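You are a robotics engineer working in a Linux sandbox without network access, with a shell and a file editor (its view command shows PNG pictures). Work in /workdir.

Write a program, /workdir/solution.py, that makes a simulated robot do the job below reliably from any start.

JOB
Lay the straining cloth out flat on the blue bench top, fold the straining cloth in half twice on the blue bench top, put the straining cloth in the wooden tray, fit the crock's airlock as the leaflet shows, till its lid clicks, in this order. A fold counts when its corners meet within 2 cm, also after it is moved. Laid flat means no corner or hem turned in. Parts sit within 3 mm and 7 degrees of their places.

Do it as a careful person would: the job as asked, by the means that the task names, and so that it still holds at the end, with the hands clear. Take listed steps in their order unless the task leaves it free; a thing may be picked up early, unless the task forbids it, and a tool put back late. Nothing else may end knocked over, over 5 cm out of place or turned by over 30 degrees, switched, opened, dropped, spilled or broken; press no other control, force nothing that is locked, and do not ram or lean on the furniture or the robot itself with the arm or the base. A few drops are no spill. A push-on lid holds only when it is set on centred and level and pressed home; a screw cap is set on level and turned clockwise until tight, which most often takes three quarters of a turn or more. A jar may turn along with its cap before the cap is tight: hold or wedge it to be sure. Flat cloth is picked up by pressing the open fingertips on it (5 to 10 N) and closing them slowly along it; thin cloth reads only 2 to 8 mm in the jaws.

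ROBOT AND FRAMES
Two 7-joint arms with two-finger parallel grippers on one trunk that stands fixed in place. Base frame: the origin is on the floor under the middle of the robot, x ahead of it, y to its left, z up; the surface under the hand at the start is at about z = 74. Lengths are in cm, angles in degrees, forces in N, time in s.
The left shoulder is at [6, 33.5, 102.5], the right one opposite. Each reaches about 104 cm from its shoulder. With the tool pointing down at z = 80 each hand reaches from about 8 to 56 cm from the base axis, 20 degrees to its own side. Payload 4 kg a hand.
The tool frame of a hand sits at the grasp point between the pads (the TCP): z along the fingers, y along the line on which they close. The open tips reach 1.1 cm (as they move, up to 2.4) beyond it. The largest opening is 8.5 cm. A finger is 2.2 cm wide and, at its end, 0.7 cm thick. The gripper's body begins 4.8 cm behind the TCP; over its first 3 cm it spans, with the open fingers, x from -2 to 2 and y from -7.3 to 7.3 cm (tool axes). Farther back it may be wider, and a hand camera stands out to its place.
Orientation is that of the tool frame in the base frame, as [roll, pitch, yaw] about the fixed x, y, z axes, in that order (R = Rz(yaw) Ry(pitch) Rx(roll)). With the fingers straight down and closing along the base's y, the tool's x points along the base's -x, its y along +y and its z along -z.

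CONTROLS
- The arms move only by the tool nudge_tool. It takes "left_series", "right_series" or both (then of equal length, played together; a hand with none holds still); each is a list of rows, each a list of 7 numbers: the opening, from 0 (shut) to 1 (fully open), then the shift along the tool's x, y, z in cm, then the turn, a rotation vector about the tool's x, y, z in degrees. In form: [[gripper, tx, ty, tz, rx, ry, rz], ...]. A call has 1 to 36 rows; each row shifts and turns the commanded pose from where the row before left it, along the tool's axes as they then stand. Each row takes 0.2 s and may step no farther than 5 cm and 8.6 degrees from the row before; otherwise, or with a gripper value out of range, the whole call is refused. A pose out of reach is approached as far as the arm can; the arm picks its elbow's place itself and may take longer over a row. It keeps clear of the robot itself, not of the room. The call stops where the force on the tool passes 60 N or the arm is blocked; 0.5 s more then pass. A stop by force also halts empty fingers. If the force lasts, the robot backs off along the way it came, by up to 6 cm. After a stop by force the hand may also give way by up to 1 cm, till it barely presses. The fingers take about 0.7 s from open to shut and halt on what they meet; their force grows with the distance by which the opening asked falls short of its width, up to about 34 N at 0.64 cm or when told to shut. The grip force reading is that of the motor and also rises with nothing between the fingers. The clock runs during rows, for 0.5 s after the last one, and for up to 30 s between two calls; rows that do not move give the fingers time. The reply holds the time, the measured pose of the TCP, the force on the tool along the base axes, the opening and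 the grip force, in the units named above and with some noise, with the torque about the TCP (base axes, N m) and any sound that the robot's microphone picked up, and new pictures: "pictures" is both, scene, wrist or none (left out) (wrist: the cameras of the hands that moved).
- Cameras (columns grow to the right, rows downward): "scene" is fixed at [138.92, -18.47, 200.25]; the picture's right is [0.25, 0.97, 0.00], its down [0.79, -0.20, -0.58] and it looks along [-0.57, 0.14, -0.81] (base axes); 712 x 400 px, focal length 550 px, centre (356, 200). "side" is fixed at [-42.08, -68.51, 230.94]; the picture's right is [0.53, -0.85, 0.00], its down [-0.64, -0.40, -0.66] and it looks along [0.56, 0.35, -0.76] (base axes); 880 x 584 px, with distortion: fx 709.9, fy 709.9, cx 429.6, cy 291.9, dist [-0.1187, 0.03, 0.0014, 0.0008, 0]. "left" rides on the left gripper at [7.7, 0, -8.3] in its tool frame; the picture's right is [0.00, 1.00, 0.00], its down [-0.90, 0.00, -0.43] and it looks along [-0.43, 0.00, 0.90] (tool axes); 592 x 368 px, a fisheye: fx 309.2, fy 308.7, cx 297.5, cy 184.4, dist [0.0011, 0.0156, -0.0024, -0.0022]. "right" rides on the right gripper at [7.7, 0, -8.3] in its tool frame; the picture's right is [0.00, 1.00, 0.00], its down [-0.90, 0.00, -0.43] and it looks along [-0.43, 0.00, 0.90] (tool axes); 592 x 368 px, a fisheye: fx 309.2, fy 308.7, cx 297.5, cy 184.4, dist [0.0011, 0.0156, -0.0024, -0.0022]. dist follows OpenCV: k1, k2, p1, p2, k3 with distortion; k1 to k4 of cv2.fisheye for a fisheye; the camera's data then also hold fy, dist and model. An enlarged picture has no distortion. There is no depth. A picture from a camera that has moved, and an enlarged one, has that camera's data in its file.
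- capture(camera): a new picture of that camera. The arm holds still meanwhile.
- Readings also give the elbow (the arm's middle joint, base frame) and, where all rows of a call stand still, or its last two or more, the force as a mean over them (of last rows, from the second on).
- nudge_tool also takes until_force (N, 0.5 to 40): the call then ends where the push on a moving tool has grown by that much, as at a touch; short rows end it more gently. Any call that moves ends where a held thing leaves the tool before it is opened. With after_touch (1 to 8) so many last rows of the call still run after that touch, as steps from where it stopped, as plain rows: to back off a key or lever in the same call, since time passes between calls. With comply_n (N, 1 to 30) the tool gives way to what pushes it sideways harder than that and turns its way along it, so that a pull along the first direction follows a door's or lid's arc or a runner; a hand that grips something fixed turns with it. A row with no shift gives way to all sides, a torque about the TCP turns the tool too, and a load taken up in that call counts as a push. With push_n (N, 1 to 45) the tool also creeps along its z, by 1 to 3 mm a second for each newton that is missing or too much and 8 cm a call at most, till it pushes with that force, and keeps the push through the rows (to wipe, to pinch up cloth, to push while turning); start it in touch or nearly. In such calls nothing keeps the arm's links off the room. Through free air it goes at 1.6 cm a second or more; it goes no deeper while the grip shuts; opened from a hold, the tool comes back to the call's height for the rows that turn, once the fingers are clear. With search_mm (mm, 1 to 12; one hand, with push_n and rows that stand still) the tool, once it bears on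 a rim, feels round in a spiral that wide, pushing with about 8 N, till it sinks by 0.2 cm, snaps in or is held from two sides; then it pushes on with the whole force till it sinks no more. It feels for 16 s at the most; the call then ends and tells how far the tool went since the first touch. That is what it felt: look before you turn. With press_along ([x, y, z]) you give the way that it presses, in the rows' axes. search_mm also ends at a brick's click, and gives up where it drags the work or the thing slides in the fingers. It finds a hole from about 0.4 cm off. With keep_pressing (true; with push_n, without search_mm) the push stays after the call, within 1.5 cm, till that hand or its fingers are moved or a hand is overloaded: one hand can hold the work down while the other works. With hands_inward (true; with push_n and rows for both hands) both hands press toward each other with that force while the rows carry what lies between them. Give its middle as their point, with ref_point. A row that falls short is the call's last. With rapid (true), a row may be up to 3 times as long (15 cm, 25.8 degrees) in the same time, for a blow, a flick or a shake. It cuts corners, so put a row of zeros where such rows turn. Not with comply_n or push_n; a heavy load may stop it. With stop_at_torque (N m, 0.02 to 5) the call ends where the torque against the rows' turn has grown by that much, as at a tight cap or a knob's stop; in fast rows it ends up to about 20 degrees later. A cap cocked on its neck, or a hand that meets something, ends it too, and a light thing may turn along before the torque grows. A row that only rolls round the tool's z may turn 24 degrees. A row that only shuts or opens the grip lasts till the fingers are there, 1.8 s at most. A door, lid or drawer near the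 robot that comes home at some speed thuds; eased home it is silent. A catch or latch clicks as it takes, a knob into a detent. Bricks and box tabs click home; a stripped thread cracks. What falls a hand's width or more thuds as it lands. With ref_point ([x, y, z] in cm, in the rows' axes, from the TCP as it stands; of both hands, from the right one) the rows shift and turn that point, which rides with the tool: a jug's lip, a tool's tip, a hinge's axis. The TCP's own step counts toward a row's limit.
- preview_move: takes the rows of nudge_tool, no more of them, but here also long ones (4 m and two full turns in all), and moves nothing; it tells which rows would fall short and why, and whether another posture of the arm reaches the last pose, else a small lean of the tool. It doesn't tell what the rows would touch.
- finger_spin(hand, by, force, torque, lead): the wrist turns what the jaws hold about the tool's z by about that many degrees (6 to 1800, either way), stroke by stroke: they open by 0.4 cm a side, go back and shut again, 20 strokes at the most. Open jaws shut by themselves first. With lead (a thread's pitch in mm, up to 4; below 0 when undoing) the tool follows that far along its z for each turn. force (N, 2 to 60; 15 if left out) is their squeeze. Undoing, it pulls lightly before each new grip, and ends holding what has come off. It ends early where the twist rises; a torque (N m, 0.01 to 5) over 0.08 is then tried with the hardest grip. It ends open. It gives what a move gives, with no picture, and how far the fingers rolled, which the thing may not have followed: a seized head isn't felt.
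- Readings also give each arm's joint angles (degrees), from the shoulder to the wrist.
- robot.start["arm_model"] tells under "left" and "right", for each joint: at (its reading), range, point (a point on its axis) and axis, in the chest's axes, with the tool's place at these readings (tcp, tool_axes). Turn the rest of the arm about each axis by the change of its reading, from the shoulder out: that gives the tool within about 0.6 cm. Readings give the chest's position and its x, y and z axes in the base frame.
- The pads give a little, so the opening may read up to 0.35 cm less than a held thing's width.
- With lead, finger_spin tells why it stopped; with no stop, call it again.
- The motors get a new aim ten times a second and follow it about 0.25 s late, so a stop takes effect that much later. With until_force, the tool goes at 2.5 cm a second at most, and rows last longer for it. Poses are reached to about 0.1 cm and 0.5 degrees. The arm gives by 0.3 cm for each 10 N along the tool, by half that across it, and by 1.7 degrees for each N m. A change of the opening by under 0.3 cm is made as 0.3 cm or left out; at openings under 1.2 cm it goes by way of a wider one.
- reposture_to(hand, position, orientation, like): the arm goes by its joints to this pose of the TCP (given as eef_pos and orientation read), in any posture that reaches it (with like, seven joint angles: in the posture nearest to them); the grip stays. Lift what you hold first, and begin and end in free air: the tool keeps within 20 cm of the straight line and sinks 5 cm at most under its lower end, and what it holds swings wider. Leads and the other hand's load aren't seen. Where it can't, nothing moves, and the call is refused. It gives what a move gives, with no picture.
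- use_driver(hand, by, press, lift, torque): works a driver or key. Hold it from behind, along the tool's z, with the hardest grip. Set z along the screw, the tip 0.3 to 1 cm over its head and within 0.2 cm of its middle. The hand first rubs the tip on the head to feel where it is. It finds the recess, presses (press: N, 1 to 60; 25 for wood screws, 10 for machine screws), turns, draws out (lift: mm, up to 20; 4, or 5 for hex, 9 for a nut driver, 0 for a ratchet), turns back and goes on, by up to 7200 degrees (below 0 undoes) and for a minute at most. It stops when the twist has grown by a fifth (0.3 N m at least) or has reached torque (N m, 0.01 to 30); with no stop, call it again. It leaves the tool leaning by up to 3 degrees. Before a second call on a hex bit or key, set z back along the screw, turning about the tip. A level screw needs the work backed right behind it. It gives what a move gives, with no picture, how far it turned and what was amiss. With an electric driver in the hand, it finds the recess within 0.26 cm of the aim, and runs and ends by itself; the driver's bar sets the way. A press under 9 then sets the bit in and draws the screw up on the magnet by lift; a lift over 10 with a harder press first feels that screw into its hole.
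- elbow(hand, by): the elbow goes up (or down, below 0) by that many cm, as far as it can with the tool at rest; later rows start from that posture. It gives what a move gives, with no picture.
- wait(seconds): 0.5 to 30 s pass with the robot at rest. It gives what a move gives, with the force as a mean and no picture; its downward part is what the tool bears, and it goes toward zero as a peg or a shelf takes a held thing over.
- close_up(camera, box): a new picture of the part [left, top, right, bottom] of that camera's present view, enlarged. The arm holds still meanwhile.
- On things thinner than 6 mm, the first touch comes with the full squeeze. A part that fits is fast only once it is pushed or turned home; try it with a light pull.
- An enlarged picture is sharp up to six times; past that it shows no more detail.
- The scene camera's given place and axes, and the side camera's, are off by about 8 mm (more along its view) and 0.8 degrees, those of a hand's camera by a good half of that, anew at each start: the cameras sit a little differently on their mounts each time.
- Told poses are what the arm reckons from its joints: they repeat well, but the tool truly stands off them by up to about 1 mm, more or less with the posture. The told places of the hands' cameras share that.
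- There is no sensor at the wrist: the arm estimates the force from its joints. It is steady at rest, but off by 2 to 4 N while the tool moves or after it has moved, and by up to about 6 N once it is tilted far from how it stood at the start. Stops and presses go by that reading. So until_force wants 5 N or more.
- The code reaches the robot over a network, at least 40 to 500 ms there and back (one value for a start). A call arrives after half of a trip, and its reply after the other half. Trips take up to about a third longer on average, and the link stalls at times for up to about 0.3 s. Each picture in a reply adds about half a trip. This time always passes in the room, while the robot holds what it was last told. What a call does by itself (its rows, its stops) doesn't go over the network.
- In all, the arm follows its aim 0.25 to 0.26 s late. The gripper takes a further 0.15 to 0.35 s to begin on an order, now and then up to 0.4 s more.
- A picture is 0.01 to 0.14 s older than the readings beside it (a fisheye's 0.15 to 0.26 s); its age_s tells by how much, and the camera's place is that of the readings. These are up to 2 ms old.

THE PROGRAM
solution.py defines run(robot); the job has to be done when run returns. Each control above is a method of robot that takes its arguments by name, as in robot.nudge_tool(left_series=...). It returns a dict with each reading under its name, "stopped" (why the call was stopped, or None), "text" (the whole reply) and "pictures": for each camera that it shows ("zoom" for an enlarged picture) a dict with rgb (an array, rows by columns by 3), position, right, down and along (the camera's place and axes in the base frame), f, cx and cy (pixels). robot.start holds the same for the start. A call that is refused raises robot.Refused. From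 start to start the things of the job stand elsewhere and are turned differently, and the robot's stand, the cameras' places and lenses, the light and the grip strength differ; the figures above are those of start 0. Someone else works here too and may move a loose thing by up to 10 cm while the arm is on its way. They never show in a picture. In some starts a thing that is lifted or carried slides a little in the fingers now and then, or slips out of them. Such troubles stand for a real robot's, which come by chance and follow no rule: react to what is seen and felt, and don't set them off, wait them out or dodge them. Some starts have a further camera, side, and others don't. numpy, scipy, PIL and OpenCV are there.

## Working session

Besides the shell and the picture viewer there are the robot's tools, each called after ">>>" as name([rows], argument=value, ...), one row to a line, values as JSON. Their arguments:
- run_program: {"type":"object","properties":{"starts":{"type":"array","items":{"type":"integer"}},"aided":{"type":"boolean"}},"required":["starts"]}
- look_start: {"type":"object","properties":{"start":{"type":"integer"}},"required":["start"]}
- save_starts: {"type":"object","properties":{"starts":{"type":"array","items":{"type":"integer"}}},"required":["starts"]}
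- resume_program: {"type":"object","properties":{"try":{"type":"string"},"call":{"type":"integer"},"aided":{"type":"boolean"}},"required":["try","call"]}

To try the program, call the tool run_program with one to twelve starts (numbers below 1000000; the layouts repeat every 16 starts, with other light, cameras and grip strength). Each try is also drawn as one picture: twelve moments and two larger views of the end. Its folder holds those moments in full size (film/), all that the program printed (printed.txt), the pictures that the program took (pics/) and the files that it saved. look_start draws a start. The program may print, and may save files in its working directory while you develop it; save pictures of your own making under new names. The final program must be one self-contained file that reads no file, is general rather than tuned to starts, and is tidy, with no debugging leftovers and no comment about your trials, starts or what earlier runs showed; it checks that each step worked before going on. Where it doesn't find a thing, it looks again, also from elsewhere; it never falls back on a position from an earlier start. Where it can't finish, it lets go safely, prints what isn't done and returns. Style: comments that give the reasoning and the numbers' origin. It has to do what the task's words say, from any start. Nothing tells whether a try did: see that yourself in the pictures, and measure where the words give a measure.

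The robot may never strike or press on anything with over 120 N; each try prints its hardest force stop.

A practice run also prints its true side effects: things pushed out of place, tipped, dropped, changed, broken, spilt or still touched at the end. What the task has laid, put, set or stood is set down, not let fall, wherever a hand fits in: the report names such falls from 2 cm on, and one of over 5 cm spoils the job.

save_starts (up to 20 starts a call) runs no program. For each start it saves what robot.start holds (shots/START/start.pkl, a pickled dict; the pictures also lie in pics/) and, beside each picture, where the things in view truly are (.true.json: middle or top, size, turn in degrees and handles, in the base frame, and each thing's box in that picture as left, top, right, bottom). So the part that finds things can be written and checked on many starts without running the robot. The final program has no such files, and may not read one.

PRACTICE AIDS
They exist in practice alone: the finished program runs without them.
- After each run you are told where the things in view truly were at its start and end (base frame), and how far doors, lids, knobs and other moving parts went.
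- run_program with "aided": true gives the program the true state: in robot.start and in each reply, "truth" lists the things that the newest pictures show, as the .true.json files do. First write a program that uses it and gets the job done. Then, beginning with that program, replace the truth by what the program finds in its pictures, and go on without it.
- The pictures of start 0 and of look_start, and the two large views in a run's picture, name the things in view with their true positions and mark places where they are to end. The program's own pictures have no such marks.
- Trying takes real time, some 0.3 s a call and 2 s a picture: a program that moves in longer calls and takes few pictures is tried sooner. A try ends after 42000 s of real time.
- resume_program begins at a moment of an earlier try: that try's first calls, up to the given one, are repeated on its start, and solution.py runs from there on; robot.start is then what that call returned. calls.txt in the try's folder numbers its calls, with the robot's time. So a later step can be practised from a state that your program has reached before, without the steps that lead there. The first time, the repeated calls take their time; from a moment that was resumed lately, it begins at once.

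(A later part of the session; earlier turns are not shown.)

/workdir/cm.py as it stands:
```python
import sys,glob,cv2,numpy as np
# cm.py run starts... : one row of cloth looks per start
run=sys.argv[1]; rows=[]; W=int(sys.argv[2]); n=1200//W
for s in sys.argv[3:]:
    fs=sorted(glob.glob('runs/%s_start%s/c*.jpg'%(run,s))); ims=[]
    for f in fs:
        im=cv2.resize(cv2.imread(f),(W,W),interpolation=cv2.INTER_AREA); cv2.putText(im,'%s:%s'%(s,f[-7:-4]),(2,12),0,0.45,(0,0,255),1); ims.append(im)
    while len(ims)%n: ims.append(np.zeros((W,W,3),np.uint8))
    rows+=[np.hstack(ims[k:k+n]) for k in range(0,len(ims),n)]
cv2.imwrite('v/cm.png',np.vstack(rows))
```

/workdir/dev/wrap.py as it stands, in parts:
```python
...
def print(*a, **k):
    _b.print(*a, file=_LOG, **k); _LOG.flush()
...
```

```bash
cd /workdir; cat > t27.py <<'E'
# max pairwise corner distance through the second fold and the tray step
import re,sys,ast,numpy as np
from scipy.spatial.distance import pdist
np.set_printoptions(precision=1,suppress=True,linewidth=220,sign=' ')
def tr(l):
    m=re.search(r'TRUE (\[\[.*?\]\])',l); return np.array(ast.literal_eval(m.group(1))) if m else None
run=sys.argv[1]
for s in sys.argv[2:]:
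    L=open('runs/%s_start%s/log.txt'%(run,s)).read().split('\n'); print('==',s); w=''; t=0; on=False
    for i,l in enumerate(L):
        if l.startswith('  #'):
            w=l; m=re.search(r' t([\d.]+) ',l); t=float(m.group(1)) if m else t
        C=tr(l)
        if C is None or not (l.startswith('PEEK') or l.startswith('     ')): continue
        ww=w.split()[-1]
        if not any(k in ww for k in ('fold','put_in_tray','check_in_tray','quarter_turn','take_corners','at_edge')) or 'face_pass' in ww: continue
        d=np.sort(pdist(C)); tag=l.split()[1] if l.startswith('PEEK') else 'seen'
        if d[0]>8 and tag!='seen': continue
        print('%5s t%3.0f %-6s %-34s'%(w.split()[0],t,tag,ww[-34:]),('max %.1f'%d[-1]) if d[-1]<8 else ('pairs %.1f %.1f'%tuple(d[:2])) if d[0]<8 else 'flat',str((C-(0,0,74)).round(1).tolist()).replace(' ',''))
E
python3 t27.py 020 3 11 4 12 0 51
```

```text
== 3
 #168 t340 down   peek<let_go_of_faces<fold          pairs 3.0 3.3 [[72.8,-2.2,3.4],[72.6,-33.9,2.7],[74.9,-34.6,0.4],[73.4,-0.5,1.0]]
 #170 t343 free   peek<let_go_of_faces<fold          pairs 0.6 2.0 [[74.1,-0.7,0.2],[73.6,-34.4,1.9],[74.9,-34.7,0.4],[73.6,-0.4,0.1]]
 #179 t371 slid   peek<slide<quarter_turn            pairs 0.3 1.8 [[41.2,-3.4,0.2],[74.6,-3.4,1.6],[74.7,-2.2,0.3],[41.0,-3.6,0.1]]
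 #203 t410 faced  peek<take_corners<fold             pairs 0.4 1.8 [[36.4,-3.4,1.7],[69.7,-4.6,1.7],[69.9,-3.5,0.3],[36.1,-3.6,1.5]]
 #214 t423 down   peek<let_go_of_faces<fold          max 4.1 [[67.7,-4.5,3.8],[69.7,-4.7,1.6],[69.8,-3.7,0.4],[68.5,-5.0,4.0]]
 #216 t427 half   peek<let_go_of_faces<fold          max 4.2 [[67.6,-4.4,3.7],[69.4,-4.0,1.7],[69.6,-2.9,0.3],[68.4,-4.9,3.8]]
 #218 t430 free   peek<let_go_of_faces<fold          max 0.9 [[69.6,-2.7,0.7],[69.8,-3.6,0.5],[69.7,-2.9,0.3],[69.3,-3.0,0.9]]
 #227 t456 slid   peek<slide<quarter_turn            max 1.2 [[39.2,-4.9,0.6],[40.2,-4.6,0.4],[39.5,-4.8,0.2],[39.3,-5.3,0.7]]
 #263 t528 faced  peek<take_corners<put_in_tray      max 1.1 [[34.6,-4.6,2.1],[35.6,-4.5,2.0],[34.9,-4.6,1.9],[34.6,-5.0,2.0]]
 #269 t537 hung   peek<draw_by_faces<put_in_tray     max 1.1 [[34.4,-3.6,16.4],[34.4,-3.1,15.5],[34.2,-3.6,16.3],[34.5,-4.0,16.2]]
 #271 t544 down   peek<let_go_of_faces<put_in_tray   max 1.1 [[78.3,-5.0,5.6],[77.5,-4.8,5.1],[78.3,-5.3,5.7],[78.5,-5.1,5.3]]
 #273 t547 half   peek<let_go_of_faces<put_in_tray   max 1.2 [[78.4,-4.7,5.6],[77.5,-4.5,5.0],[78.4,-5.0,5.6],[78.5,-4.8,5.3]]
 #275 t550 free   peek<let_go_of_faces<put_in_tray   max 1.5 [[81.0,-1.6,0.9],[79.6,-1.5,1.4],[80.3,-1.7,1.7],[80.9,-1.8,0.7]]
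 #280 t558 seen   enlarged<check_in_tray<put_in_tray max 1.5 [[81.0,-1.6,0.9],[79.6,-1.5,1.4],[80.3,-1.7,1.7],[80.9,-1.8,0.7]]
== 11
 #108 t214 down   peek<let_go_of_faces<fold          pairs 3.3 3.6 [[69.1,-14.3,0.1],[68.4,-48.6,0.2],[66.8,-47.5,3.2],[68.4,-16.0,2.8]]
 #110 t216 free   peek<let_go_of_faces<fold          pairs 0.5 1.0 [[69.2,-14.2,0.1],[68.4,-48.7,0.1],[67.9,-48.9,0.2],[69.6,-14.9,0.7]]
 #120 t245 slid   peek<slide<quarter_turn            pairs 0.3 0.9 [[35.7,-14.2,0.1],[69.9,-15.0,0.1],[69.7,-14.9,0.3],[36.2,-13.7,0.7]]
 #145 t289 faced  peek<take_corners<fold             pairs 0.4 0.9 [[30.6,-14.3,1.2],[65.1,-14.1,0.1],[64.8,-14.1,0.3],[30.9,-13.6,1.6]]
 #158 t307 down   peek<let_go_of_faces<fold          max 4.3 [[64.0,-16.4,3.3],[64.8,-14.1,0.1],[65.2,-14.3,0.2],[63.1,-15.6,3.7]]
 #160 t310 half   peek<let_go_of_faces<fold          max 4.2 [[63.9,-16.1,3.1],[64.9,-13.6,0.1],[65.2,-13.9,0.3],[63.1,-15.3,3.5]]
 #162 t313 free   peek<let_go_of_faces<fold          max 1.2 [[64.5,-14.5,0.7],[64.9,-13.6,0.1],[65.3,-13.8,0.2],[64.5,-13.7,0.3]]
 #171 t339 slid   peek<slide<quarter_turn            max 1.0 [[35.4,-16.2,0.7],[35.1,-15.6,0.1],[35.2,-15.3,0.2],[35.0,-16.1,0.3]]
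 #204 t400 faced  peek<take_corners<put_in_tray      max 0.9 [[29.5,-16.8,2.0],[29.5,-16.2,1.9],[29.7,-15.9,2.1],[29.3,-16.5,2.0]]
 #211 t411 hung   peek<draw_by_faces<put_in_tray     max 0.8 [[29.4,-16.1,16.2],[29.1,-15.8,16.7],[29.3,-15.3,16.4],[29.3,-16.0,16.5]]
 #213 t418 down   peek<let_go_of_faces<put_in_tray   max 0.8 [[73.9,-17.1,4.9],[74.0,-17.3,5.5],[73.4,-16.8,5.4],[74.0,-17.2,5.3]]
 #215 t421 half   peek<let_go_of_faces<put_in_tray   max 0.8 [[74.1,-16.6,4.7],[74.2,-16.8,5.3],[73.6,-16.3,5.3],[74.2,-16.7,5.1]]
 #217 t425 free   peek<let_go_of_faces<put_in_tray   max 1.6 [[76.0,-13.2,0.6],[75.3,-13.6,1.3],[74.7,-12.9,1.5],[75.8,-13.0,1.3]]
 #223 t436 seen   enlarged<check_in_tray<put_in_tray max 1.6 [[76.0,-13.2,0.6],[75.3,-13.6,1.3],[74.7,-12.9,1.5],[75.8,-13.0,1.3]]
== 4
 #108 t205 down   peek<let_go_of_faces<fold          pairs 3.7 4.2 [[74.8,-0.6,0.1],[74.4,-35.0,0.5],[72.4,-33.7,3.3],[73.5,-1.5,4.0]]
 #110 t208 free   peek<let_go_of_faces<fold          pairs 0.6 0.9 [[74.9,-0.5,0.1],[74.6,-34.8,0.2],[74.4,-34.3,0.9],[74.8,0.1,0.1]]
 #120 t236 slid   peek<slide<quarter_turn            pairs 0.5 0.7 [[40.8,0.8,0.1],[74.4,2.1,0.2],[73.9,1.9,0.7],[40.3,0.6,0.1]]
 #147 t279 faced  peek<take_corners<fold             pairs 0.5 0.8 [[36.5,0.2,1.6],[69.4,-0.2,0.2],[68.8,-0.3,0.7],[36.0,0.1,1.7]]
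 #158 t293 down   peek<let_go_of_faces<fold          max 4.0 [[67.5,-0.9,3.8],[69.4,-0.3,0.3],[68.9,-0.5,1.1],[67.7,-0.9,3.8]]
 #160 t296 half   peek<let_go_of_faces<fold          max 4.0 [[67.5,-0.8,3.8],[69.4,-0.2,0.3],[69.0,-0.4,1.0],[67.7,-0.8,3.8]]
 #162 t299 free   peek<let_go_of_faces<fold          max 1.9 [[68.3,0.8,1.2],[69.5,-0.2,0.1],[69.1,-0.3,0.6],[69.0,0.6,1.1]]
 #171 t325 slid   peek<slide<quarter_turn            max 2.0 [[38.4,-0.4,1.1],[39.5,1.0,0.1],[39.6,0.6,0.5],[38.6,0.4,1.1]]
 #207 t390 faced  peek<take_corners<put_in_tray      max 2.1 [[34.0,-1.0,2.0],[35.6,0.3,2.1],[35.7,0.0,2.1],[34.5,-0.1,2.2]]
 #214 t402 hung   peek<draw_by_faces<put_in_tray     max 1.9 [[34.2,-0.2,16.5],[34.1,1.6,15.8],[34.2,1.4,15.4],[34.2,0.8,16.5]]
 #216 t408 down   peek<let_go_of_faces<put_in_tray   max 1.8 [[78.8,-1.1,5.2],[77.4,-0.3,5.6],[77.2,-0.2,5.1],[78.2,-0.5,5.7]]
 #218 t412 half   peek<let_go_of_faces<put_in_tray   max 1.8 [[79.0,-0.7,5.2],[77.6,0.2,5.6],[77.4,0.2,5.1],[78.4,-0.1,5.6]]
 #220 t414 free   peek<let_go_of_faces<put_in_tray   max 2.6 [[81.5,2.6,0.5],[80.0,3.1,2.1],[79.6,3.2,2.1],[81.1,3.0,0.6]]
 #225 t423 seen   enlarged<check_in_tray<put_in_tray max 2.6 [[81.5,2.6,0.5],[80.0,3.1,2.1],[79.6,3.2,2.1],[81.1,3.0,0.6]]
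== 12
 #146 t281 down   peek<let_go_of_faces<fold          pairs 3.2 3.8 [[75.9,-7.6,3.4],[76.1,-39.1,3.5],[77.1,-40.7,0.9],[77.7,-6.7,0.2]]
 #148 t284 free   peek<let_go_of_faces<fold          pairs 1.8 4.4 [[78.9,-7.6,0.9],[73.9,-40.2,2.4],[77.7,-41.0,0.3],[77.7,-6.4,0.2]]
 #158 t313 slid   peek<slide<quarter_turn            pairs 2.4 3.9 [[46.9,-6.8,0.4],[79.1,-11.0,1.7],[79.4,-7.4,0.3],[45.7,-8.9,0.2]]
 #184 t362 faced  peek<take_corners<fold             pairs 3.5 3.9 [[42.2,-6.6,2.0],[74.1,-10.9,1.7],[74.3,-7.2,0.4],[40.5,-9.4,0.9]]
 #196 t378 down   peek<let_go_of_faces<fold          max 5.2 [[71.9,-7.0,3.6],[73.9,-11.1,1.1],[74.0,-7.3,0.4],[73.5,-10.0,2.8]]
 #198 t381 half   peek<let_go_of_faces<fold          max 5.1 [[71.9,-6.8,3.6],[73.9,-10.8,1.1],[74.0,-7.0,0.3],[73.6,-9.9,2.7]]
 #200 t384 free   peek<let_go_of_faces<fold          max 5.3 [[72.7,-5.6,0.1],[74.1,-10.7,0.4],[74.0,-7.0,0.3],[73.9,-8.6,0.8]]
 #209 t412 slid   peek<slide<quarter_turn            max 5.4 [[43.0,-11.2,0.1],[48.2,-9.8,0.4],[44.5,-10.0,0.2],[46.0,-10.1,0.7]]
 #244 t479 faced  peek<take_corners<put_in_tray      max 6.0 [[38.0,-11.0,1.2],[43.8,-9.7,1.8],[40.1,-9.7,2.1],[40.6,-11.0,1.8]]
 #250 t488 hung   peek<draw_by_faces<put_in_tray     max 5.9 [[38.7,-11.1,17.3],[39.3,-7.8,12.4],[39.2,-9.1,16.2],[39.4,-10.0,15.0]]
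 #252 t495 down   peek<let_go_of_faces<put_in_tray   max 5.7 [[83.4,-12.5,6.2],[80.0,-10.0,2.4],[82.1,-11.0,5.7],[82.2,-11.1,4.2]]
 #254 t498 half   peek<let_go_of_faces<put_in_tray   max 5.7 [[83.5,-12.0,6.1],[80.0,-9.6,2.3],[82.2,-10.6,5.6],[82.3,-10.7,4.1]]
 #256 t502 free   peek<let_go_of_faces<put_in_tray   max 5.3 [[87.1,-8.4,2.7],[82.2,-8.0,0.8],[85.6,-8.7,1.4],[85.4,-8.4,0.5]]
 #262 t513 seen   enlarged<check_in_tray<put_in_tray max 5.3 [[87.1,-8.4,2.7],[82.2,-8.0,0.8],[85.6,-8.7,1.4],[85.4,-8.4,0.5]]
== 0
 #151 t319 down   peek<let_go_of_faces<fold          pairs 3.5 4.0 [[69.3,-44.6,0.1],[67.8,-43.8,3.7],[68.3,-6.8,3.1],[69.7,-5.5,0.2]]
 #153 t323 free   peek<let_go_of_faces<fold          pairs 0.4 0.6 [[69.3,-44.6,0.1],[69.0,-44.8,0.2],[70.0,-6.0,0.5],[69.8,-5.5,0.2]]
 #163 t354 slid   peek<slide<quarter_turn            pairs 0.2 0.7 [[79.7,-8.1,0.1],[79.8,-8.2,0.3],[41.6,-8.4,0.8],[41.2,-8.5,0.2]]
 #187 t397 faced  peek<take_corners<fold             pairs 0.2 0.5 [[74.6,-9.1,0.1],[74.6,-9.2,0.3],[36.3,-9.0,1.5],[35.9,-9.2,1.4]]
 #199 t415 down   peek<let_go_of_faces<fold          max 4.6 [[74.5,-9.1,0.1],[74.5,-9.2,0.3],[72.0,-10.4,3.7],[72.9,-10.9,4.0]]
 #201 t418 half   peek<let_go_of_faces<fold          max 4.4 [[74.1,-8.4,0.1],[74.2,-8.5,1.1],[72.1,-10.0,3.6],[72.9,-10.5,3.8]]
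 #203 t422 free   peek<let_go_of_faces<fold          max 0.7 [[74.4,-8.3,0.1],[74.5,-8.4,0.2],[74.2,-8.4,0.4],[73.9,-8.4,0.6]]
 #213 t451 slid   peek<slide<quarter_turn            max 0.7 [[39.5,-8.5,0.1],[39.5,-8.3,0.2],[39.5,-8.6,0.4],[39.5,-8.9,0.6]]
 #247 t517 faced  peek<take_corners<put_in_tray      max 0.6 [[34.7,-8.6,2.0],[34.8,-8.5,2.1],[34.7,-8.8,2.1],[34.6,-9.1,2.1]]
 #253 t528 hung   peek<draw_by_faces<put_in_tray     max 0.6 [[34.2,-8.4,16.6],[34.3,-8.1,16.3],[34.4,-8.4,16.4],[34.4,-8.7,16.3]]
 #255 t535 down   peek<let_go_of_faces<put_in_tray   max 0.7 [[75.2,-10.1,5.9],[74.7,-9.7,5.6],[75.0,-9.8,5.5],[75.2,-9.9,5.4]]
 #257 t539 half   peek<let_go_of_faces<put_in_tray   max 0.7 [[75.4,-9.7,5.7],[74.9,-9.3,5.4],[75.1,-9.4,5.3],[75.3,-9.5,5.2]]
 #259 t543 free   peek<let_go_of_faces<put_in_tray   max 2.2 [[76.4,-6.5,2.3],[76.1,-6.4,2.2],[76.8,-6.5,1.7],[78.1,-6.9,1.3]]
 #264 t552 seen   enlarged<check_in_tray<put_in_tray max 2.2 [[76.4,-6.5,2.3],[76.1,-6.4,2.2],[76.8,-6.5,1.7],[78.1,-6.9,1.3]]
== 51
 #140 t255 down   peek<let_go_of_faces<fold          pairs 3.7 3.8 [[71.8,-1.2,3.5],[72.8,-33.5,3.1],[74.4,-35.0,0.1],[73.9,-0.5,0.4]]
 #142 t258 free   peek<let_go_of_faces<fold          pairs 0.4 0.6 [[73.7,-0.3,0.4],[74.4,-34.5,0.4],[74.4,-35.0,0.1],[73.9,-0.6,0.3]]
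 #151 t284 slid   peek<slide<quarter_turn            pairs 0.5 0.5 [[40.4,-2.8,0.4],[74.0,-2.2,0.4],[74.4,-2.2,0.1],[40.8,-2.5,0.3]]
 #174 t323 faced  peek<take_corners<fold             pairs 0.3 0.5 [[35.9,-3.1,1.6],[69.2,-3.7,0.4],[69.6,-3.7,0.1],[36.2,-3.1,1.5]]
 #185 t335 down   peek<let_go_of_faces<fold          max 4.3 [[67.4,-4.1,3.7],[69.3,-3.7,0.5],[69.7,-3.7,0.1],[67.4,-4.2,3.7]]
 #187 t337 half   peek<let_go_of_faces<fold          max 4.3 [[67.4,-4.0,3.7],[69.2,-3.6,0.5],[69.7,-3.6,0.1],[67.4,-4.1,3.6]]
 #189 t340 free   peek<let_go_of_faces<fold          max 3.5 [[67.6,-3.2,2.5],[69.4,-3.5,0.4],[69.8,-3.6,0.1],[67.6,-3.2,2.8]]
 #198 t365 slid   peek<slide<quarter_turn            max 3.2 [[39.0,-7.1,2.4],[39.1,-5.6,0.4],[39.1,-5.2,0.1],[38.6,-7.3,2.4]]
 #230 t421 faced  peek<take_corners<put_in_tray      max 2.1 [[33.9,-7.7,1.6],[34.7,-6.2,2.0],[34.7,-5.8,1.9],[33.6,-7.1,1.9]]
 #236 t429 hung   peek<draw_by_faces<put_in_tray     max 2.1 [[34.0,-6.5,16.3],[34.0,-4.6,15.9],[33.9,-4.4,16.2],[34.1,-5.9,16.7]]
 #238 t436 down   peek<let_go_of_faces<put_in_tray   max 1.9 [[79.1,-7.0,4.3],[77.8,-6.0,5.0],[77.8,-6.0,5.3],[79.0,-6.5,4.9]]
 #240 t438 half   peek<let_go_of_faces<put_in_tray   max 1.9 [[79.1,-6.7,4.2],[77.8,-5.7,4.8],[77.8,-5.7,5.1],[79.0,-6.2,4.8]]
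 #242 t441 free   peek<let_go_of_faces<put_in_tray   max 2.9 [[80.7,-4.0,1.0],[79.4,-2.9,2.7],[79.4,-2.9,3.3],[80.5,-2.8,1.2]]
 #247 t449 seen   enlarged<check_in_tray<put_in_tray max 2.9 [[80.7,-4.0,1.0],[79.4,-2.9,2.7],[79.4,-2.9,3.3],[80.5,-2.8,1.2]]
```

```bash
cd /workdir; python3 t27.py 020 9 5 14 55 2 7
```

```text
== 9
 #151 t328 down   peek<let_go_of_faces<fold          pairs 3.7 3.9 [[68.8,-5.1,2.7],[67.3,-2.9,0.1],[70.3,-42.0,0.2],[68.5,-41.2,3.6]]
 #153 t331 free   peek<let_go_of_faces<fold          pairs 0.7 2.7 [[69.7,-4.0,0.6],[67.3,-2.9,0.1],[70.3,-42.0,0.2],[69.9,-42.6,0.1]]
 #163 t362 slid   peek<slide<quarter_turn            pairs 0.8 2.7 [[41.5,-7.7,0.4],[40.6,-10.2,0.1],[79.4,-7.3,0.2],[80.1,-7.7,0.1]]
 #188 t408 faced  peek<take_corners<fold             pairs 0.9 3.3 [[36.2,-8.2,1.4],[35.3,-10.9,-0.3],[73.9,-8.3,0.2],[74.6,-8.8,0.1]]
 #200 t427 down   peek<let_go_of_faces<fold          pairs 0.8 3.8 [[71.9,-9.8,3.3],[63.8,-22.1,1.1],[73.5,-8.2,0.2],[74.2,-8.6,0.1]]
 #202 t430 half   peek<let_go_of_faces<fold          pairs 0.7 3.8 [[71.9,-9.7,3.2],[63.8,-22.0,1.0],[73.4,-8.1,0.1],[74.0,-8.4,0.1]]
 #204 t434 free   peek<let_go_of_faces<fold          pairs 0.7 0.8 [[73.8,-8.6,0.7],[63.8,-22.0,1.0],[73.4,-8.1,0.1],[74.1,-8.4,0.1]]
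 #213 t462 slid   peek<slide<quarter_turn            pairs 0.5 0.6 [[39.7,-8.7,0.4],[53.1,-18.6,1.0],[39.3,-9.0,0.1],[39.6,-8.3,0.1]]
 #246 t531 faced  peek<take_corners<put_in_tray      pairs 0.3 0.9 [[34.6,-8.5,2.1],[46.8,-19.4,1.0],[34.0,-9.0,1.7],[34.4,-8.3,2.0]]
 #252 t542 hung   peek<draw_by_faces<put_in_tray     pairs 0.2 1.1 [[34.5,-8.5,16.3],[39.6,-20.9,4.0],[34.2,-9.4,16.9],[34.4,-8.4,16.5]]
 #254 t549 down   peek<let_go_of_faces<put_in_tray   pairs 0.2 1.4 [[75.2,-9.7,5.3],[63.5,-21.9,0.5],[76.2,-10.7,5.3],[75.2,-9.8,5.5]]
 #256 t552 half   peek<let_go_of_faces<put_in_tray   pairs 0.3 1.3 [[75.3,-9.3,5.0],[63.7,-21.8,0.5],[76.3,-10.4,5.0],[75.4,-9.5,5.2]]
 #258 t556 free   peek<let_go_of_faces<put_in_tray   pairs 0.7 1.4 [[76.9,-6.9,0.7],[63.7,-21.8,0.5],[78.4,-7.9,0.7],[78.3,-7.2,0.8]]
 #263 t566 seen   enlarged<check_in_tray<put_in_tray pairs 0.7 1.4 [[76.9,-6.9,0.7],[63.7,-21.8,0.5],[78.4,-7.9,0.7],[78.3,-7.2,0.8]]
== 5
 #152 t326 down   peek<let_go_of_faces<fold          pairs 3.7 3.9 [[68.9,-1.2,3.6],[70.3,0.0,0.2],[69.7,-38.9,0.1],[68.1,-37.8,3.2]]
 #154 t330 free   peek<let_go_of_faces<fold          pairs 0.6 0.7 [[70.3,-0.3,0.7],[70.4,0.0,0.1],[69.7,-38.9,0.1],[69.1,-39.0,0.3]]
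 #164 t362 slid   peek<slide<quarter_turn            pairs 0.5 2.4 [[38.8,-2.9,0.5],[40.0,-0.9,0.2],[77.5,-0.8,0.1],[77.6,-1.2,0.3]]
 #194 t420 faced  peek<take_corners<fold             pairs 0.5 2.2 [[35.8,-2.8,0.9],[37.1,-1.3,1.8],[74.7,-1.0,0.1],[74.6,-1.4,0.3]]
 #206 t439 down   peek<let_go_of_faces<fold          max 4.6 [[73.2,-3.5,2.6],[71.9,-2.2,3.3],[75.0,-1.2,0.1],[74.9,-1.6,0.3]]
 #208 t442 half   peek<let_go_of_faces<fold          max 4.6 [[73.2,-3.5,2.6],[71.9,-2.2,3.3],[75.0,-1.2,0.1],[74.9,-1.5,0.3]]
 #210 t445 free   peek<let_go_of_faces<fold          max 2.4 [[73.4,-2.7,1.3],[74.2,-1.3,1.6],[74.9,-1.2,0.1],[74.9,-1.6,0.3]]
 #220 t476 slid   peek<slide<quarter_turn            max 2.1 [[40.7,-0.3,1.0],[39.4,1.0,1.1],[39.4,1.1,0.1],[39.8,1.1,0.3]]
 #256 t544 faced  peek<take_corners<put_in_tray      max 2.2 [[35.6,-0.5,1.5],[34.3,1.1,2.3],[34.5,1.0,1.9],[34.8,0.9,2.0]]
 #262 t555 hung   peek<draw_by_faces<put_in_tray     max 2.1 [[34.3,0.0,14.9],[34.5,1.2,16.6],[34.1,0.9,16.7],[34.3,1.1,16.2]]
 #264 t561 down   peek<let_go_of_faces<put_in_tray   max 2.1 [[76.2,-0.9,3.8],[76.5,0.0,5.7],[76.9,-0.7,5.8],[76.4,-0.3,5.4]]
 #266 t565 half   peek<let_go_of_faces<put_in_tray   max 2.1 [[76.3,-0.5,3.6],[76.6,0.4,5.5],[77.0,-0.3,5.5],[76.5,0.1,5.2]]
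 #268 t568 free   peek<let_go_of_faces<put_in_tray   max 2.0 [[78.0,1.2,0.8],[78.6,3.1,0.9],[78.2,2.7,1.5],[78.0,2.6,1.4]]
 #273 t578 seen   enlarged<check_in_tray<put_in_tray max 2.0 [[78.0,1.2,0.8],[78.6,3.1,0.9],[78.2,2.7,1.5],[78.0,2.6,1.4]]
== 14
 #158 t302 down   peek<let_go_of_faces<fold          pairs 3.8 4.2 [[73.6,-10.0,4.1],[74.1,-8.7,0.1],[73.9,-47.5,0.1],[72.5,-46.5,3.5]]
 #160 t305 free   peek<let_go_of_faces<fold          pairs 1.2 1.5 [[75.6,-9.0,0.1],[74.1,-8.8,0.1],[73.9,-47.6,0.1],[74.6,-47.6,1.1]]
 #170 t334 slid   peek<slide<quarter_turn            pairs 1.3 1.6 [[45.4,-12.0,0.1],[45.1,-13.3,0.1],[83.6,-12.1,0.2],[83.3,-10.7,0.9]]
 #199 t379 faced  peek<take_corners<fold             pairs 1.4 1.6 [[41.4,-12.5,1.6],[41.2,-13.7,1.0],[79.4,-13.5,0.2],[79.1,-12.1,0.9]]
 #211 t394 down   peek<let_go_of_faces<fold          max 4.4 [[76.5,-13.5,3.6],[77.5,-14.5,3.1],[79.2,-13.6,0.1],[79.2,-12.3,0.8]]
 #213 t397 half   peek<let_go_of_faces<fold          max 4.0 [[76.6,-13.0,3.3],[77.7,-14.0,2.8],[78.9,-13.4,0.1],[78.9,-12.0,0.6]]
 #215 t400 free   peek<let_go_of_faces<fold          max 2.3 [[79.5,-11.1,0.5],[78.8,-12.8,1.2],[79.1,-13.3,0.1],[79.3,-11.8,0.3]]
 #225 t427 slid   peek<slide<quarter_turn            max 2.4 [[43.9,-4.4,0.6],[45.4,-5.3,0.9],[46.1,-5.3,0.1],[44.6,-5.0,0.3]]
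 #262 t490 faced  peek<take_corners<put_in_tray      max 2.3 [[39.5,-4.3,2.2],[40.7,-5.2,2.0],[41.5,-5.3,1.6],[40.0,-5.0,1.8]]
 #268 t499 hung   peek<draw_by_faces<put_in_tray     max 2.2 [[39.0,-3.7,16.6],[39.1,-4.1,15.0],[38.9,-4.0,14.4],[38.9,-4.3,15.8]]
 #272 t507 down   peek<let_go_of_faces<put_in_tray   max 2.2 [[79.1,-5.1,5.9],[78.6,-5.2,4.4],[78.3,-5.5,3.9],[79.1,-5.6,5.0]]
 #274 t510 half   peek<let_go_of_faces<put_in_tray   max 2.1 [[79.4,-4.3,5.6],[78.9,-4.3,4.1],[78.5,-4.6,3.7],[79.4,-4.7,4.8]]
 #276 t513 free   peek<let_go_of_faces<put_in_tray   max 2.4 [[79.1,-2.1,5.3],[79.2,-2.1,3.7],[78.1,-2.7,3.2],[78.9,-2.7,4.5]]
 #282 t523 seen   enlarged<check_in_tray<put_in_tray max 2.6 [[80.4,-1.5,4.3],[79.6,-1.8,3.4],[78.4,-2.5,3.0],[79.6,-2.3,4.0]]
== 55
  #99 t182 down   peek<let_go_of_faces<fold          pairs 3.8 4.1 [[79.4,8.9,0.1],[79.7,-25.3,0.2],[77.5,-24.3,3.5],[78.3,7.5,3.5]]
 #101 t185 free   peek<let_go_of_faces<fold          pairs 0.8 1.0 [[79.3,8.9,0.1],[79.8,-25.3,0.2],[79.5,-25.3,1.2],[80.0,8.5,0.1]]
 #110 t211 slid   peek<slide<quarter_turn            pairs 0.3 0.5 [[47.6,7.4,0.1],[81.5,1.5,0.2],[81.4,1.4,0.5],[48.0,7.6,0.2]]
 #134 t249 faced  peek<take_corners<fold             pairs 0.4 0.4 [[40.8,7.4,1.4],[75.3,5.7,0.2],[75.3,5.6,0.6],[41.1,7.6,1.6]]
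 #145 t261 down   peek<let_go_of_faces<fold          max 4.1 [[74.0,4.3,3.8],[74.9,5.8,0.2],[74.9,5.7,0.7],[73.2,4.8,3.8]]
 #147 t264 half   peek<let_go_of_faces<fold          max 4.1 [[73.9,4.4,3.8],[74.9,5.9,0.2],[74.8,5.8,0.6],[73.1,4.9,3.7]]
 #149 t267 free   peek<let_go_of_faces<fold          max 1.6 [[76.1,6.0,1.2],[74.9,5.9,0.1],[74.9,5.9,0.4],[75.7,6.5,1.0]]
 #158 t293 slid   peek<slide<quarter_turn            max 1.6 [[44.1,5.4,0.3],[44.6,3.9,0.1],[44.6,3.9,0.3],[44.0,5.4,0.2]]
 #190 t349 faced  peek<take_corners<put_in_tray      max 1.9 [[39.1,4.9,2.1],[39.7,3.4,1.2],[39.7,3.5,1.3],[39.2,5.0,2.0]]
 #196 t358 hung   peek<draw_by_faces<put_in_tray     max 1.8 [[39.3,5.2,16.6],[38.8,3.7,15.8],[38.9,3.9,15.6],[39.1,5.3,16.6]]
 #198 t365 down   peek<let_go_of_faces<put_in_tray   max 1.8 [[83.1,4.1,5.5],[83.8,2.8,4.4],[83.6,3.0,4.2],[82.9,4.0,5.4]]
 #200 t368 half   peek<let_go_of_faces<put_in_tray   max 1.8 [[83.1,4.5,5.2],[83.9,3.2,4.2],[83.7,3.3,4.0],[83.0,4.3,5.2]]
 #202 t371 free   peek<let_go_of_faces<put_in_tray   max 3.2 [[86.0,7.4,0.5],[85.1,5.3,2.7],[85.2,5.6,2.3],[86.0,7.1,1.9]]
 #207 t382 seen   enlarged<check_in_tray<put_in_tray max 3.2 [[86.0,7.4,0.5],[85.1,5.3,2.7],[85.2,5.6,2.3],[86.1,7.1,2.1]]
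== 2
 #118 t239 down   peek<let_go_of_faces<fold          pairs 3.1 4.1 [[68.5,-42.3,3.8],[70.0,-43.4,0.1],[70.0,-4.3,0.5],[69.2,-5.6,3.2]]
 #120 t242 free   peek<let_go_of_faces<fold          pairs 0.3 0.3 [[69.8,-43.6,0.2],[70.0,-43.4,0.1],[70.0,-4.4,0.4],[70.2,-4.6,0.4]]
 #130 t272 slid   peek<slide<quarter_turn            pairs 0.1 0.3 [[79.8,-5.3,0.3],[79.8,-5.1,0.1],[41.3,-6.8,0.2],[41.3,-6.8,0.3]]
 #157 t315 faced  peek<take_corners<fold             pairs 0.7 6.8 [[72.6,-6.4,0.3],[73.3,-6.5,0.1],[35.3,-7.1,1.1],[33.7,-13.4,-0.9]]
 #168 t331 down   peek<let_go_of_faces<fold          pairs 0.8 3.6 [[71.9,-6.3,0.3],[72.7,-6.3,0.1],[71.6,-8.5,3.1],[69.3,-22.8,0.3]]
 #170 t334 half   peek<let_go_of_faces<fold          pairs 0.8 3.6 [[71.9,-6.2,0.3],[72.7,-6.3,0.1],[71.5,-8.5,3.1],[69.4,-22.8,0.3]]
 #172 t337 free   peek<let_go_of_faces<fold          pairs 0.9 0.9 [[71.8,-6.2,0.3],[72.7,-6.3,0.1],[72.7,-7.2,0.3],[69.4,-22.8,0.3]]
 #289 t572 down   peek<let_go_of_faces<fold          pairs 3.6 3.8 [[69.2,-43.3,0.1],[68.0,-42.3,3.3],[67.3,-5.0,2.9],[69.6,-3.9,0.1]]
 #291 t575 free   peek<let_go_of_faces<fold          pairs 0.5 1.7 [[69.4,-43.6,0.1],[68.9,-43.6,0.3],[68.9,-4.8,1.5],[69.6,-4.1,0.1]]
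 #301 t606 slid   peek<slide<quarter_turn            pairs 0.5 1.8 [[80.3,-5.7,0.1],[80.2,-6.2,0.3],[41.8,-7.1,1.6],[41.3,-6.3,0.1]]
 #326 t648 faced  peek<take_corners<fold             pairs 0.5 0.6 [[74.8,-6.2,0.1],[74.7,-6.6,0.3],[35.8,-7.3,1.2],[35.7,-6.7,1.4]]
 #338 t664 down   peek<let_go_of_faces<fold          max 4.3 [[74.5,-6.2,0.1],[74.5,-6.6,0.3],[72.6,-7.9,3.1],[72.9,-7.8,3.8]]
 #340 t667 half   peek<let_go_of_faces<fold          max 4.4 [[74.6,-5.2,0.1],[74.5,-5.7,0.3],[72.8,-7.3,2.9],[73.0,-7.3,3.6]]
 #342 t670 free   peek<let_go_of_faces<fold          max 0.9 [[74.3,-5.4,0.1],[74.3,-5.8,0.3],[73.6,-5.8,0.4],[74.3,-5.6,0.9]]
== 7
 #164 t366 down   peek<let_go_of_faces<fold          pairs 3.8 4.2 [[78.3,7.2,3.7],[77.8,-24.4,3.3],[79.4,-25.6,0.1],[79.9,8.7,0.1]]
 #166 t370 free   peek<let_go_of_faces<fold          pairs 0.2 0.3 [[79.9,8.6,0.2],[79.3,-25.4,0.3],[79.5,-25.6,0.1],[79.8,8.7,0.1]]
 #175 t400 slid   peek<slide<quarter_turn            pairs 2.1 5.0 [[50.0,4.9,0.2],[79.5,8.3,2.2],[79.6,8.1,0.1],[46.4,8.3,0.1]]
```

```bash
cd /workdir; cat t24.py; cat t21.py; cat mont.py; python3 cm.py 020 150 7 2 9 12
```

```text
from dv import *
ims=[];labs=[]
for run,s,n in [('017',43,106),('017',37,205),('017',39,99),('017',34,133),('017',35,91),('017',45,174)]:
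    r=rec(run,s,n); k,d=next(iter(r['pictures'].items())); t=r['truth']['straining cloth']
    pic=Picture(d,Way(np.zeros(3),np.eye(3)))
    C=sorted(t['own_corners'],key=lambda c:c[0])[:2]
    for c in sorted(C,key=lambda c:-c[1]):
        cx,cy=pic.project(np.array(c)+(3,0,0)).astype(int)
        im=np.pad(d['rgb'],((100,100),(100,100),(0,0)))[cy+100-35:cy+100+35,cx+100-45:cx+100+45]
        ims.append(cv2.resize(im[...,::-1],(360,280),interpolation=cv2.INTER_CUBIC)); labs.append('%d %s'%(s,k))
mont(ims,4,'v/a.png',1.0,labs)
from dv import *
ims=[];labs=[]
for run,s,n in [('017',34,193),('017',35,150),('017',39,154),('017',43,182),('017',45,229),('016',18,146),('016',22,155),('016',29,207),('016',31,162)]:
    r=rec(run,s,n); pic=pic_of(run,s,r,'right'); t=r['truth']['straining cloth']
    P=Plan(pic,t['centre'],14,TOP+0.5,16); im=P.rgb.copy()
    for c in t['own_corners']:
        q=pic.on_level(np.array(c),TOP+0.5); cv2.circle(im,tuple(((q-P.origin)*16).astype(int)[::-1].tolist()),3,(0,255,0),-1)
    ims.append(show(im)); labs.append('%s %d'%(run,s))
mont(ims,3,'v/a.png',1.0,labs)
import sys, cv2, numpy as np
def mont(files, cols, out, scale=1.0, labels=None):
    ims=[cv2.imread(f) if isinstance(f,str) else f for f in files]
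    ims=[cv2.resize(i,None,fx=scale,fy=scale,interpolation=cv2.INTER_AREA if scale<1 else cv2.INTER_CUBIC) for i in ims]
    h=max(i.shape[0] for i in ims); w=max(i.shape[1] for i in ims)
    rows=(len(ims)+cols-1)//cols
    M=np.zeros((rows*h,cols*w,3),np.uint8)
    for k,i in enumerate(ims):
        i=i.copy()
        lab=labels[k] if labels else (files[k].split('/')[-1] if isinstance(files[k],str) else str(k))
        cv2.putText(i,str(lab),(4,16),0,0.5,(0,255,255),1)
        M[k//cols*h:k//cols*h+i.shape[0],k%cols*w:k%cols*w+i.shape[1]]=i
    cv2.imwrite(out,M)
if __name__=='__main__':
    mont(sys.argv[4:],int(sys.argv[2]),sys.argv[1],float(sys.argv[3]))
```

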